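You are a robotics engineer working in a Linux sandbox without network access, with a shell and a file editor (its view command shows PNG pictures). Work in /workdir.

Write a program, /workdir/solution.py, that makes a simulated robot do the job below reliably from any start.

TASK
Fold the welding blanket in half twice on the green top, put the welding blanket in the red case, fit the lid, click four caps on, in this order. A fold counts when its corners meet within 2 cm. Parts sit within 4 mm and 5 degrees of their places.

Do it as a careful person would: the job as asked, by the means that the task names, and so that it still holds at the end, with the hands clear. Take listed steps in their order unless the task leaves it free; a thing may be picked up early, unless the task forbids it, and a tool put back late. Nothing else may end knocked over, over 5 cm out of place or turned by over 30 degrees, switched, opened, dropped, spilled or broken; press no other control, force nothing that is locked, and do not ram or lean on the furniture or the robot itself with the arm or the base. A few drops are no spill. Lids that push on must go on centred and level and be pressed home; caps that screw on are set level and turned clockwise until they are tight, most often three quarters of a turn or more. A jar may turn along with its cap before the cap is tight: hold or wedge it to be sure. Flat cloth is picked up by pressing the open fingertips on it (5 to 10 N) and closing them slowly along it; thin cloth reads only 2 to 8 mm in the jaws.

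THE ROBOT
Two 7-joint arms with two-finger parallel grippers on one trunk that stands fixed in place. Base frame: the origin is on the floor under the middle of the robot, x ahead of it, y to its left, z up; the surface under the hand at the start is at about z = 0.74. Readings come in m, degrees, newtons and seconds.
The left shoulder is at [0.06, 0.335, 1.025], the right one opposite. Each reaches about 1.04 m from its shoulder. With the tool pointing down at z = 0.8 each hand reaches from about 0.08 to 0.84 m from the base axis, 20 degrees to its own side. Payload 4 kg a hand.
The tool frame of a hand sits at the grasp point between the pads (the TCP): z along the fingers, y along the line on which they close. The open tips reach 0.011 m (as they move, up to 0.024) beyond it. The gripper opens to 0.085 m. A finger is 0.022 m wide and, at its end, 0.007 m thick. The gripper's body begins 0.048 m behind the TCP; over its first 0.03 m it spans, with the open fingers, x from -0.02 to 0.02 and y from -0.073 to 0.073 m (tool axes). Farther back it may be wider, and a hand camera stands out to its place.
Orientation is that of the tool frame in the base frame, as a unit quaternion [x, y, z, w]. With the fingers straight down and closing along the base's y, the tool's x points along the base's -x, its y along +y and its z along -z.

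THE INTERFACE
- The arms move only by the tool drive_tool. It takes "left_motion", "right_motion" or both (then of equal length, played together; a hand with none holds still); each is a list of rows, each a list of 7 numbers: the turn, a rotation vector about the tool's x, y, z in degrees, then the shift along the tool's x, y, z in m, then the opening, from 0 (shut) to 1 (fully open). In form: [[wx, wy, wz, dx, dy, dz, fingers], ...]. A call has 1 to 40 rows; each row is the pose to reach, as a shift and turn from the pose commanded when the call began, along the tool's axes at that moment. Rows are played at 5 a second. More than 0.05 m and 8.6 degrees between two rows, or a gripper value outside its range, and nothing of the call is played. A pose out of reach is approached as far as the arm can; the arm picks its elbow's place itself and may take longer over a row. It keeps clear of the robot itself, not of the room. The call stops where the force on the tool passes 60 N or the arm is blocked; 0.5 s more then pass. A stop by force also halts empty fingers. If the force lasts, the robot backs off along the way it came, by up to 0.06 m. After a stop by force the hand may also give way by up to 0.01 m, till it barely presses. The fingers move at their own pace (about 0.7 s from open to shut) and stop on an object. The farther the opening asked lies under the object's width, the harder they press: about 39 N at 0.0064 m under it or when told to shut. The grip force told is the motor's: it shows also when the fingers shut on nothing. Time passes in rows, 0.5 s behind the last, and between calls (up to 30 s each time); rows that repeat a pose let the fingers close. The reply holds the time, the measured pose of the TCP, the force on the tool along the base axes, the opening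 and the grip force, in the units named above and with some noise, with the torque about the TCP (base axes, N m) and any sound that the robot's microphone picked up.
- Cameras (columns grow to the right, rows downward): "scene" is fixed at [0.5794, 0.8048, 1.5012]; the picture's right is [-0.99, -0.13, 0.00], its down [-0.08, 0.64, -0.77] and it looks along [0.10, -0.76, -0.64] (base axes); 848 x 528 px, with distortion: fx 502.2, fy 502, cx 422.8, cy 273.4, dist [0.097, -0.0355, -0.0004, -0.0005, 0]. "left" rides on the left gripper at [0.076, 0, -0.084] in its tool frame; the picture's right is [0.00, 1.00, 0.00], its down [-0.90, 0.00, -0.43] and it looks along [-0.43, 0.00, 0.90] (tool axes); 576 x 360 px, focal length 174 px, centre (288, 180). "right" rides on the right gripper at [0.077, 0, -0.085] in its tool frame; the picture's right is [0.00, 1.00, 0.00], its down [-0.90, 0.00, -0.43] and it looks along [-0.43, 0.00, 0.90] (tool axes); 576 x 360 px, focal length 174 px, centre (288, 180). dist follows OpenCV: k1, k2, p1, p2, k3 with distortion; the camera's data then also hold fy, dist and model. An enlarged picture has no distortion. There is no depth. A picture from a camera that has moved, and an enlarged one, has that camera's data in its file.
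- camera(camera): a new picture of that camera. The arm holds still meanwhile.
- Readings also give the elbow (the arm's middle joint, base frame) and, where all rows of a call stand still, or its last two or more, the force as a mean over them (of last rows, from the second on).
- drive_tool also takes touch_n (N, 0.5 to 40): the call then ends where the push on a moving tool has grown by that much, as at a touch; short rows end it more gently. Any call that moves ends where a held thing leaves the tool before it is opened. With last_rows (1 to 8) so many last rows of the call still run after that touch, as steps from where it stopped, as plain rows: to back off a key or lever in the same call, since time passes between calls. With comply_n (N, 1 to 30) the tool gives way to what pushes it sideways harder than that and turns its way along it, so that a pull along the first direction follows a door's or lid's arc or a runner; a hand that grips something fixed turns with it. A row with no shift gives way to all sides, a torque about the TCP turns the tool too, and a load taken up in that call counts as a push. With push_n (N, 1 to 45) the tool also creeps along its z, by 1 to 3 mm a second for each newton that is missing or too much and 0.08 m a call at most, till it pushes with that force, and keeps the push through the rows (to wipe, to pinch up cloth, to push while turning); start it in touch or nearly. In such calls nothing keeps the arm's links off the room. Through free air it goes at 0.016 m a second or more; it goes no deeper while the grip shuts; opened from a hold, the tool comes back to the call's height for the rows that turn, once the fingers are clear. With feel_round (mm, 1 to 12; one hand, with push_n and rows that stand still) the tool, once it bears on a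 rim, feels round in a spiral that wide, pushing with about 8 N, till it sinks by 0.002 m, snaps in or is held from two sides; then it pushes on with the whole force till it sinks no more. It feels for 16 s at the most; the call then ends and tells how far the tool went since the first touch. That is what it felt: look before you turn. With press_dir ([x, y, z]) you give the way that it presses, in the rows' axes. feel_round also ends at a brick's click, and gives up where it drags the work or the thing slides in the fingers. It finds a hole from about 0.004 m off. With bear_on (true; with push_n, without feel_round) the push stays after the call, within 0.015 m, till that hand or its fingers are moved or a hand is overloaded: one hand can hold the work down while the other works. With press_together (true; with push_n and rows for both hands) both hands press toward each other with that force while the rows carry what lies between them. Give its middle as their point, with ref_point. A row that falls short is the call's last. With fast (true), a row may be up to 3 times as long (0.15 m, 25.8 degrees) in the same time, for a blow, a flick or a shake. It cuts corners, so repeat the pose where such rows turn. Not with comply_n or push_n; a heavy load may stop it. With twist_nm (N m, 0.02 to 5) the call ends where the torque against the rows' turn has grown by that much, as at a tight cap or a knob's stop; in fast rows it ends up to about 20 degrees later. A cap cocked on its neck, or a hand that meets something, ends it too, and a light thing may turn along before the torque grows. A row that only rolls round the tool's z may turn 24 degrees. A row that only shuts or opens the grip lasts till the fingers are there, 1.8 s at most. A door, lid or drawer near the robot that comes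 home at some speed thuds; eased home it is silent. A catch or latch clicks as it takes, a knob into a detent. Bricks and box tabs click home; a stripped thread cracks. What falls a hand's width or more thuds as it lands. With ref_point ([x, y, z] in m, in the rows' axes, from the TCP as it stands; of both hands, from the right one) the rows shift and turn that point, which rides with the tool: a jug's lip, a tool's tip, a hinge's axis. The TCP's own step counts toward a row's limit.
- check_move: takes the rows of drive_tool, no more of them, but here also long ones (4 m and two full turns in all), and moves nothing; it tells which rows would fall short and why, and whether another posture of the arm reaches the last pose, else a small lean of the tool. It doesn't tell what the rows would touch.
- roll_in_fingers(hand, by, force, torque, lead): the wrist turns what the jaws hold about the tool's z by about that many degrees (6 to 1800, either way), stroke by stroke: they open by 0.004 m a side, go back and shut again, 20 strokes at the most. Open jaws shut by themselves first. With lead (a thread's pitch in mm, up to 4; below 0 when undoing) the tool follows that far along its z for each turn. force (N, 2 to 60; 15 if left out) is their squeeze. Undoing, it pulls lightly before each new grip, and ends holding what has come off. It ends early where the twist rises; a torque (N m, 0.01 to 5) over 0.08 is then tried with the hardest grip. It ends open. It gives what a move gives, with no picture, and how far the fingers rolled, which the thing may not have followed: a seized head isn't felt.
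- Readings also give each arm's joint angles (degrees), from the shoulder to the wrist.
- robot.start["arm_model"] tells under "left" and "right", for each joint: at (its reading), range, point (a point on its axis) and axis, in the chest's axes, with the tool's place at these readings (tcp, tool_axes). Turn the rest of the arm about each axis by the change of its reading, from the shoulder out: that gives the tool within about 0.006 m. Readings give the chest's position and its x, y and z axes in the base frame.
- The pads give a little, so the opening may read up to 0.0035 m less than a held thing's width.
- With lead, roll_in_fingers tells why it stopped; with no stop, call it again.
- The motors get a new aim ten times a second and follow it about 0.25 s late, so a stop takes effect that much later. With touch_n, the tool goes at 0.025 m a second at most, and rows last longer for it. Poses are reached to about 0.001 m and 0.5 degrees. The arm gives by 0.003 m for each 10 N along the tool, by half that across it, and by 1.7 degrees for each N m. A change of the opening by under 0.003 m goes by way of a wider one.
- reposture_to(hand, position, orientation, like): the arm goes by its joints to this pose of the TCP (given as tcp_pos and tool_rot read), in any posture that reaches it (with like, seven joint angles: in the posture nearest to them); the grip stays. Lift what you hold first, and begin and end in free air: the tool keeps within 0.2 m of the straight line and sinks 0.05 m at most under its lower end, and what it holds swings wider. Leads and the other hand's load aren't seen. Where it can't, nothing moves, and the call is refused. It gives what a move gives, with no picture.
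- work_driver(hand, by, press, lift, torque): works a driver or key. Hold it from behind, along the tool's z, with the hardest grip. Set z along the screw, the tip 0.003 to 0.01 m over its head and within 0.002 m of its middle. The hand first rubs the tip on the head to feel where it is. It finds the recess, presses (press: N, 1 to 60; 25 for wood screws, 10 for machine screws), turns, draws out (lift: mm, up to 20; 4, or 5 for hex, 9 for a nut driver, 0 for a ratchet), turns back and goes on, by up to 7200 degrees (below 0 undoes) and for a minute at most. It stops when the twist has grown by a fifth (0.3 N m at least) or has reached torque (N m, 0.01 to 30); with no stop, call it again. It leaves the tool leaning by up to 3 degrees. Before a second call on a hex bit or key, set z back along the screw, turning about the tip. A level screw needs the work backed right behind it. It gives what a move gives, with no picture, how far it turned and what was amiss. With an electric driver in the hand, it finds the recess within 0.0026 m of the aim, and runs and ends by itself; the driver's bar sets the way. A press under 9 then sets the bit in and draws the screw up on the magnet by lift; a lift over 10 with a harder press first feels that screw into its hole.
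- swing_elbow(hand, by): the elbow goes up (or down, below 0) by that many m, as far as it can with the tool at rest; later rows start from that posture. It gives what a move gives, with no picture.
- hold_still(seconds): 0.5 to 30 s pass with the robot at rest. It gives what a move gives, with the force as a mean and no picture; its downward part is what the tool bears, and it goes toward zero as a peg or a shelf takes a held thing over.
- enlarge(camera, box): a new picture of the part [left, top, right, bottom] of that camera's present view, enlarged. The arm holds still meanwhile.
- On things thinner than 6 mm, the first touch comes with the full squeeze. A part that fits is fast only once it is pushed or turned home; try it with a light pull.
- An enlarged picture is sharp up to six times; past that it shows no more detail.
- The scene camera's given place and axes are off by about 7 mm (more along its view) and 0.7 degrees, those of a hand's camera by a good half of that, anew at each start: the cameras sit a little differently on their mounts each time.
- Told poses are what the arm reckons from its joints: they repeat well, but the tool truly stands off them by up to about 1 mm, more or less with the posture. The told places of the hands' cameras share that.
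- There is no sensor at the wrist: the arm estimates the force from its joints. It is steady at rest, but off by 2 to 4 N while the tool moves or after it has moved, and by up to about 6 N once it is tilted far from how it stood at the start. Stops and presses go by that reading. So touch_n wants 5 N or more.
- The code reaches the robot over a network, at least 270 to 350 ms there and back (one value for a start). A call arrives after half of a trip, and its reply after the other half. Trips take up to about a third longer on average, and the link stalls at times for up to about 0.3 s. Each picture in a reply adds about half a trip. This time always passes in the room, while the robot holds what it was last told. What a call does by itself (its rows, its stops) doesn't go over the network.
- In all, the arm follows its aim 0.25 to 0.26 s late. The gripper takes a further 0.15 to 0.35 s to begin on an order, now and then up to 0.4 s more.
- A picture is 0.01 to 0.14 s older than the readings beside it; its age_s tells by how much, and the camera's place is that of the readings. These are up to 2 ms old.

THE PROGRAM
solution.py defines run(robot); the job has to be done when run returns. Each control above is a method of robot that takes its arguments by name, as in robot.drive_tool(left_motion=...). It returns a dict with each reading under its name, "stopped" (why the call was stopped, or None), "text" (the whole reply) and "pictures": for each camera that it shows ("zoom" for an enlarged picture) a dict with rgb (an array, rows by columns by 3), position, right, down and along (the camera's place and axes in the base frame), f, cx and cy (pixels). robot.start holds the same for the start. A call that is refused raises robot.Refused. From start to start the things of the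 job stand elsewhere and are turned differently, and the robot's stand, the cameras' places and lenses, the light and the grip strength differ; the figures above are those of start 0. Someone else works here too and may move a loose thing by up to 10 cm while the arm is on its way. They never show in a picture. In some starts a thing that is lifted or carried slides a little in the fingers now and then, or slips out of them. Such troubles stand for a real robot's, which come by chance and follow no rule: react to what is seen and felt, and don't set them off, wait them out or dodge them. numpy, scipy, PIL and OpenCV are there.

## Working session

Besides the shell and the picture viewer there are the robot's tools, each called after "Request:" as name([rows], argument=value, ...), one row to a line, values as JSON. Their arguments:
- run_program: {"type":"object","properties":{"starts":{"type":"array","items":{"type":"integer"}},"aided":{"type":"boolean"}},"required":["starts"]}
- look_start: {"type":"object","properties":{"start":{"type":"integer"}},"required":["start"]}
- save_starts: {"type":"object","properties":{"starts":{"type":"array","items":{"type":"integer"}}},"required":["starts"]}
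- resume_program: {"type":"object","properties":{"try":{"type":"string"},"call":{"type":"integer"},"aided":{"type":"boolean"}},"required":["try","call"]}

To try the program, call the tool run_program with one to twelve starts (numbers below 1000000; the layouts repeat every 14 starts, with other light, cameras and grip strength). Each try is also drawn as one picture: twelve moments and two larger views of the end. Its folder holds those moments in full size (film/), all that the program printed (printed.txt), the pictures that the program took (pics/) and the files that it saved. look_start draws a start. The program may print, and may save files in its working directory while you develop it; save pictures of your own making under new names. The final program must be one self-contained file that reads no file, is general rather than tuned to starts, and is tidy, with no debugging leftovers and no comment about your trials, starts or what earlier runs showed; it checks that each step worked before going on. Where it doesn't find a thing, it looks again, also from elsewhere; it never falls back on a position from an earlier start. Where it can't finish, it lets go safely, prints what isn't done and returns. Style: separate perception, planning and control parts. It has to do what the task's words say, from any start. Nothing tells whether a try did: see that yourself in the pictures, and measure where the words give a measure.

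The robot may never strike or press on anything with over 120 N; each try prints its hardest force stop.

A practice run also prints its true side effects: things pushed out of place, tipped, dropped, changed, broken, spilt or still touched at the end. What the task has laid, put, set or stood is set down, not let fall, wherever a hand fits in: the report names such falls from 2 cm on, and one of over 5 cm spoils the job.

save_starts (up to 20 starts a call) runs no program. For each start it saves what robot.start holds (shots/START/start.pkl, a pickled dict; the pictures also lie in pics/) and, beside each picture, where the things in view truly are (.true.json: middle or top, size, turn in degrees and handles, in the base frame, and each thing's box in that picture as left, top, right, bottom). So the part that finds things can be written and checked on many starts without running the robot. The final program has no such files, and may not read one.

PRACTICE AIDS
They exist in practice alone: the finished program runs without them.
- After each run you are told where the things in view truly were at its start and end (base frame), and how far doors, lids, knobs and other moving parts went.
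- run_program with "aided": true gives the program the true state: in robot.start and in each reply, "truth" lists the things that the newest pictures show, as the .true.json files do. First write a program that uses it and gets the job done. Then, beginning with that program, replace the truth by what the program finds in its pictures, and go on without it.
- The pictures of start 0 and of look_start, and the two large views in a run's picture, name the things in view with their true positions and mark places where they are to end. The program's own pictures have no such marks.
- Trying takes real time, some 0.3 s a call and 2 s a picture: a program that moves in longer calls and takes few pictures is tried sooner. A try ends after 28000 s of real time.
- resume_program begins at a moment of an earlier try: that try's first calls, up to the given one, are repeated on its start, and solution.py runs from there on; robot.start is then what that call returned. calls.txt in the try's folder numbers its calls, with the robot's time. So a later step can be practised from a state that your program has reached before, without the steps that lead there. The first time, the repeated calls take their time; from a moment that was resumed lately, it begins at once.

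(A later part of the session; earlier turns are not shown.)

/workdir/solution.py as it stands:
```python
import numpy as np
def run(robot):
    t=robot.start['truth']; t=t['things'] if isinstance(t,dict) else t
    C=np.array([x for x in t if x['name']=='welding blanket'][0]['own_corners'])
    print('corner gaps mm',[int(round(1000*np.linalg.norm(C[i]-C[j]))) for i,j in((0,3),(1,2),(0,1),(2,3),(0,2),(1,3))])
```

Request:
resume_program(try="094_start122", call=131, aided=true)

```text
start 122: the program ran to its end; ended at 353 s after 0 calls; force stops 0; side effects: none; picture: runs/105_start122/film.png
truly, at the start (base frame, m): welding blanket middle [0.722, -0.131, 0.741], its own corners [[0.513, 0.069, 0.741], [0.527, -0.332, 0.741], [0.924, -0.324, 0.741], [0.91, 0.076, 0.741]], 100% lying open; green top top [0.87, -0.1, 0.74], turned -90.0 degrees; blanket case top [0.715, -0.485, 0.744], turned -90.0 degrees; case lid middle [0.783, 0.316, 0.758], turned 90.0 degrees; black cap middle [0.542, 0.365, 0.748], turned -179.0 degrees; black cap middle [0.55, 0.167, 0.748], turned -93.0 degrees; black cap middle [0.558, 0.43, 0.748], turned 33.0 degrees; black cap middle [0.642, 0.144, 0.748], turned -12.0 degrees; red case middle [0.715, -0.485, 0.773], turned -90.0 degrees
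truly, at the end (base frame, m): welding blanket middle [0.712, -0.484, 0.749], its own corners [[0.621, -0.573, 0.751], [0.62, -0.567, 0.745], [0.62, -0.57, 0.747], [0.617, -0.568, 0.748]], 25% lying open; green top top [0.87, -0.1, 0.74], turned -90.0 degrees; blanket case top [0.715, -0.485, 0.744], turned -90.0 degrees; case lid middle [0.783, 0.316, 0.758], turned 90.0 degrees; black cap middle [0.542, 0.365, 0.748], turned -179.0 degrees; black cap middle [0.55, 0.167, 0.748], turned -93.0 degrees; black cap middle [0.558, 0.43, 0.748], turned 33.0 degrees; black cap middle [0.642, 0.144, 0.748], turned -12.0 degrees; red case middle [0.715, -0.485, 0.773], turned -90.0 degrees
corner gaps mm [7, 4, 9, 4, 5, 4]
```

Request:
resume_program(try="094_start123", call=134, aided=true)

```text
start 123: the program ran to its end; ended at 335 s after 0 calls; force stops 0; side effects: weld blanket is still touched; picture: runs/106_start123/film.png
truly, at the start (base frame, m): welding blanket middle [0.737, -0.022, 0.741], its own corners [[0.531, 0.181, 0.741], [0.539, -0.22, 0.741], [0.936, -0.219, 0.741], [0.929, 0.183, 0.741]], 100% lying open; green top top [0.87, 0.0, 0.74], turned -90.0 degrees; blanket case top [0.715, -0.385, 0.744], turned -90.0 degrees; case lid middle [0.736, 0.461, 0.758], turned -1.0 degrees; black cap middle [0.765, 0.249, 0.748], turned -90.0 degrees; black cap middle [0.575, 0.284, 0.748], turned -173.0 degrees; black cap middle [0.572, 0.336, 0.748], turned 79.0 degrees; black cap middle [0.567, 0.424, 0.748], turned 35.0 degrees
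truly, at the end (base frame, m): welding blanket middle [0.807, -0.389, 0.938], its own corners [[0.779, -0.48, 1.023], [0.783, -0.476, 1.015], [0.783, -0.483, 1.018], [0.778, -0.477, 1.022]], 8% lying open; green top top [0.87, 0.0, 0.74], turned -90.0 degrees; blanket case top [0.715, -0.385, 0.744], turned -90.0 degrees; case lid middle [0.736, 0.461, 0.758], turned -1.0 degrees; black cap middle [0.765, 0.249, 0.748], turned -90.0 degrees; black cap middle [0.575, 0.284, 0.748], turned -173.0 degrees; black cap middle [0.572, 0.336, 0.748], turned 79.0 degrees; black cap middle [0.567, 0.424, 0.748], turned 35.0 degrees; red case middle [0.715, -0.385, 0.773], turned -90.0 degrees
corner gaps mm [3, 8, 10, 9, 7, 9]
```

```bash
cd /workdir && cp /tmp/sol_094.py solution.py && cmp solution.py runs/094_start112/solution.py && python3 -m py_compile solution.py && echo "final restored, identical to run 094"
```

```text
final restored, identical to run 094
```

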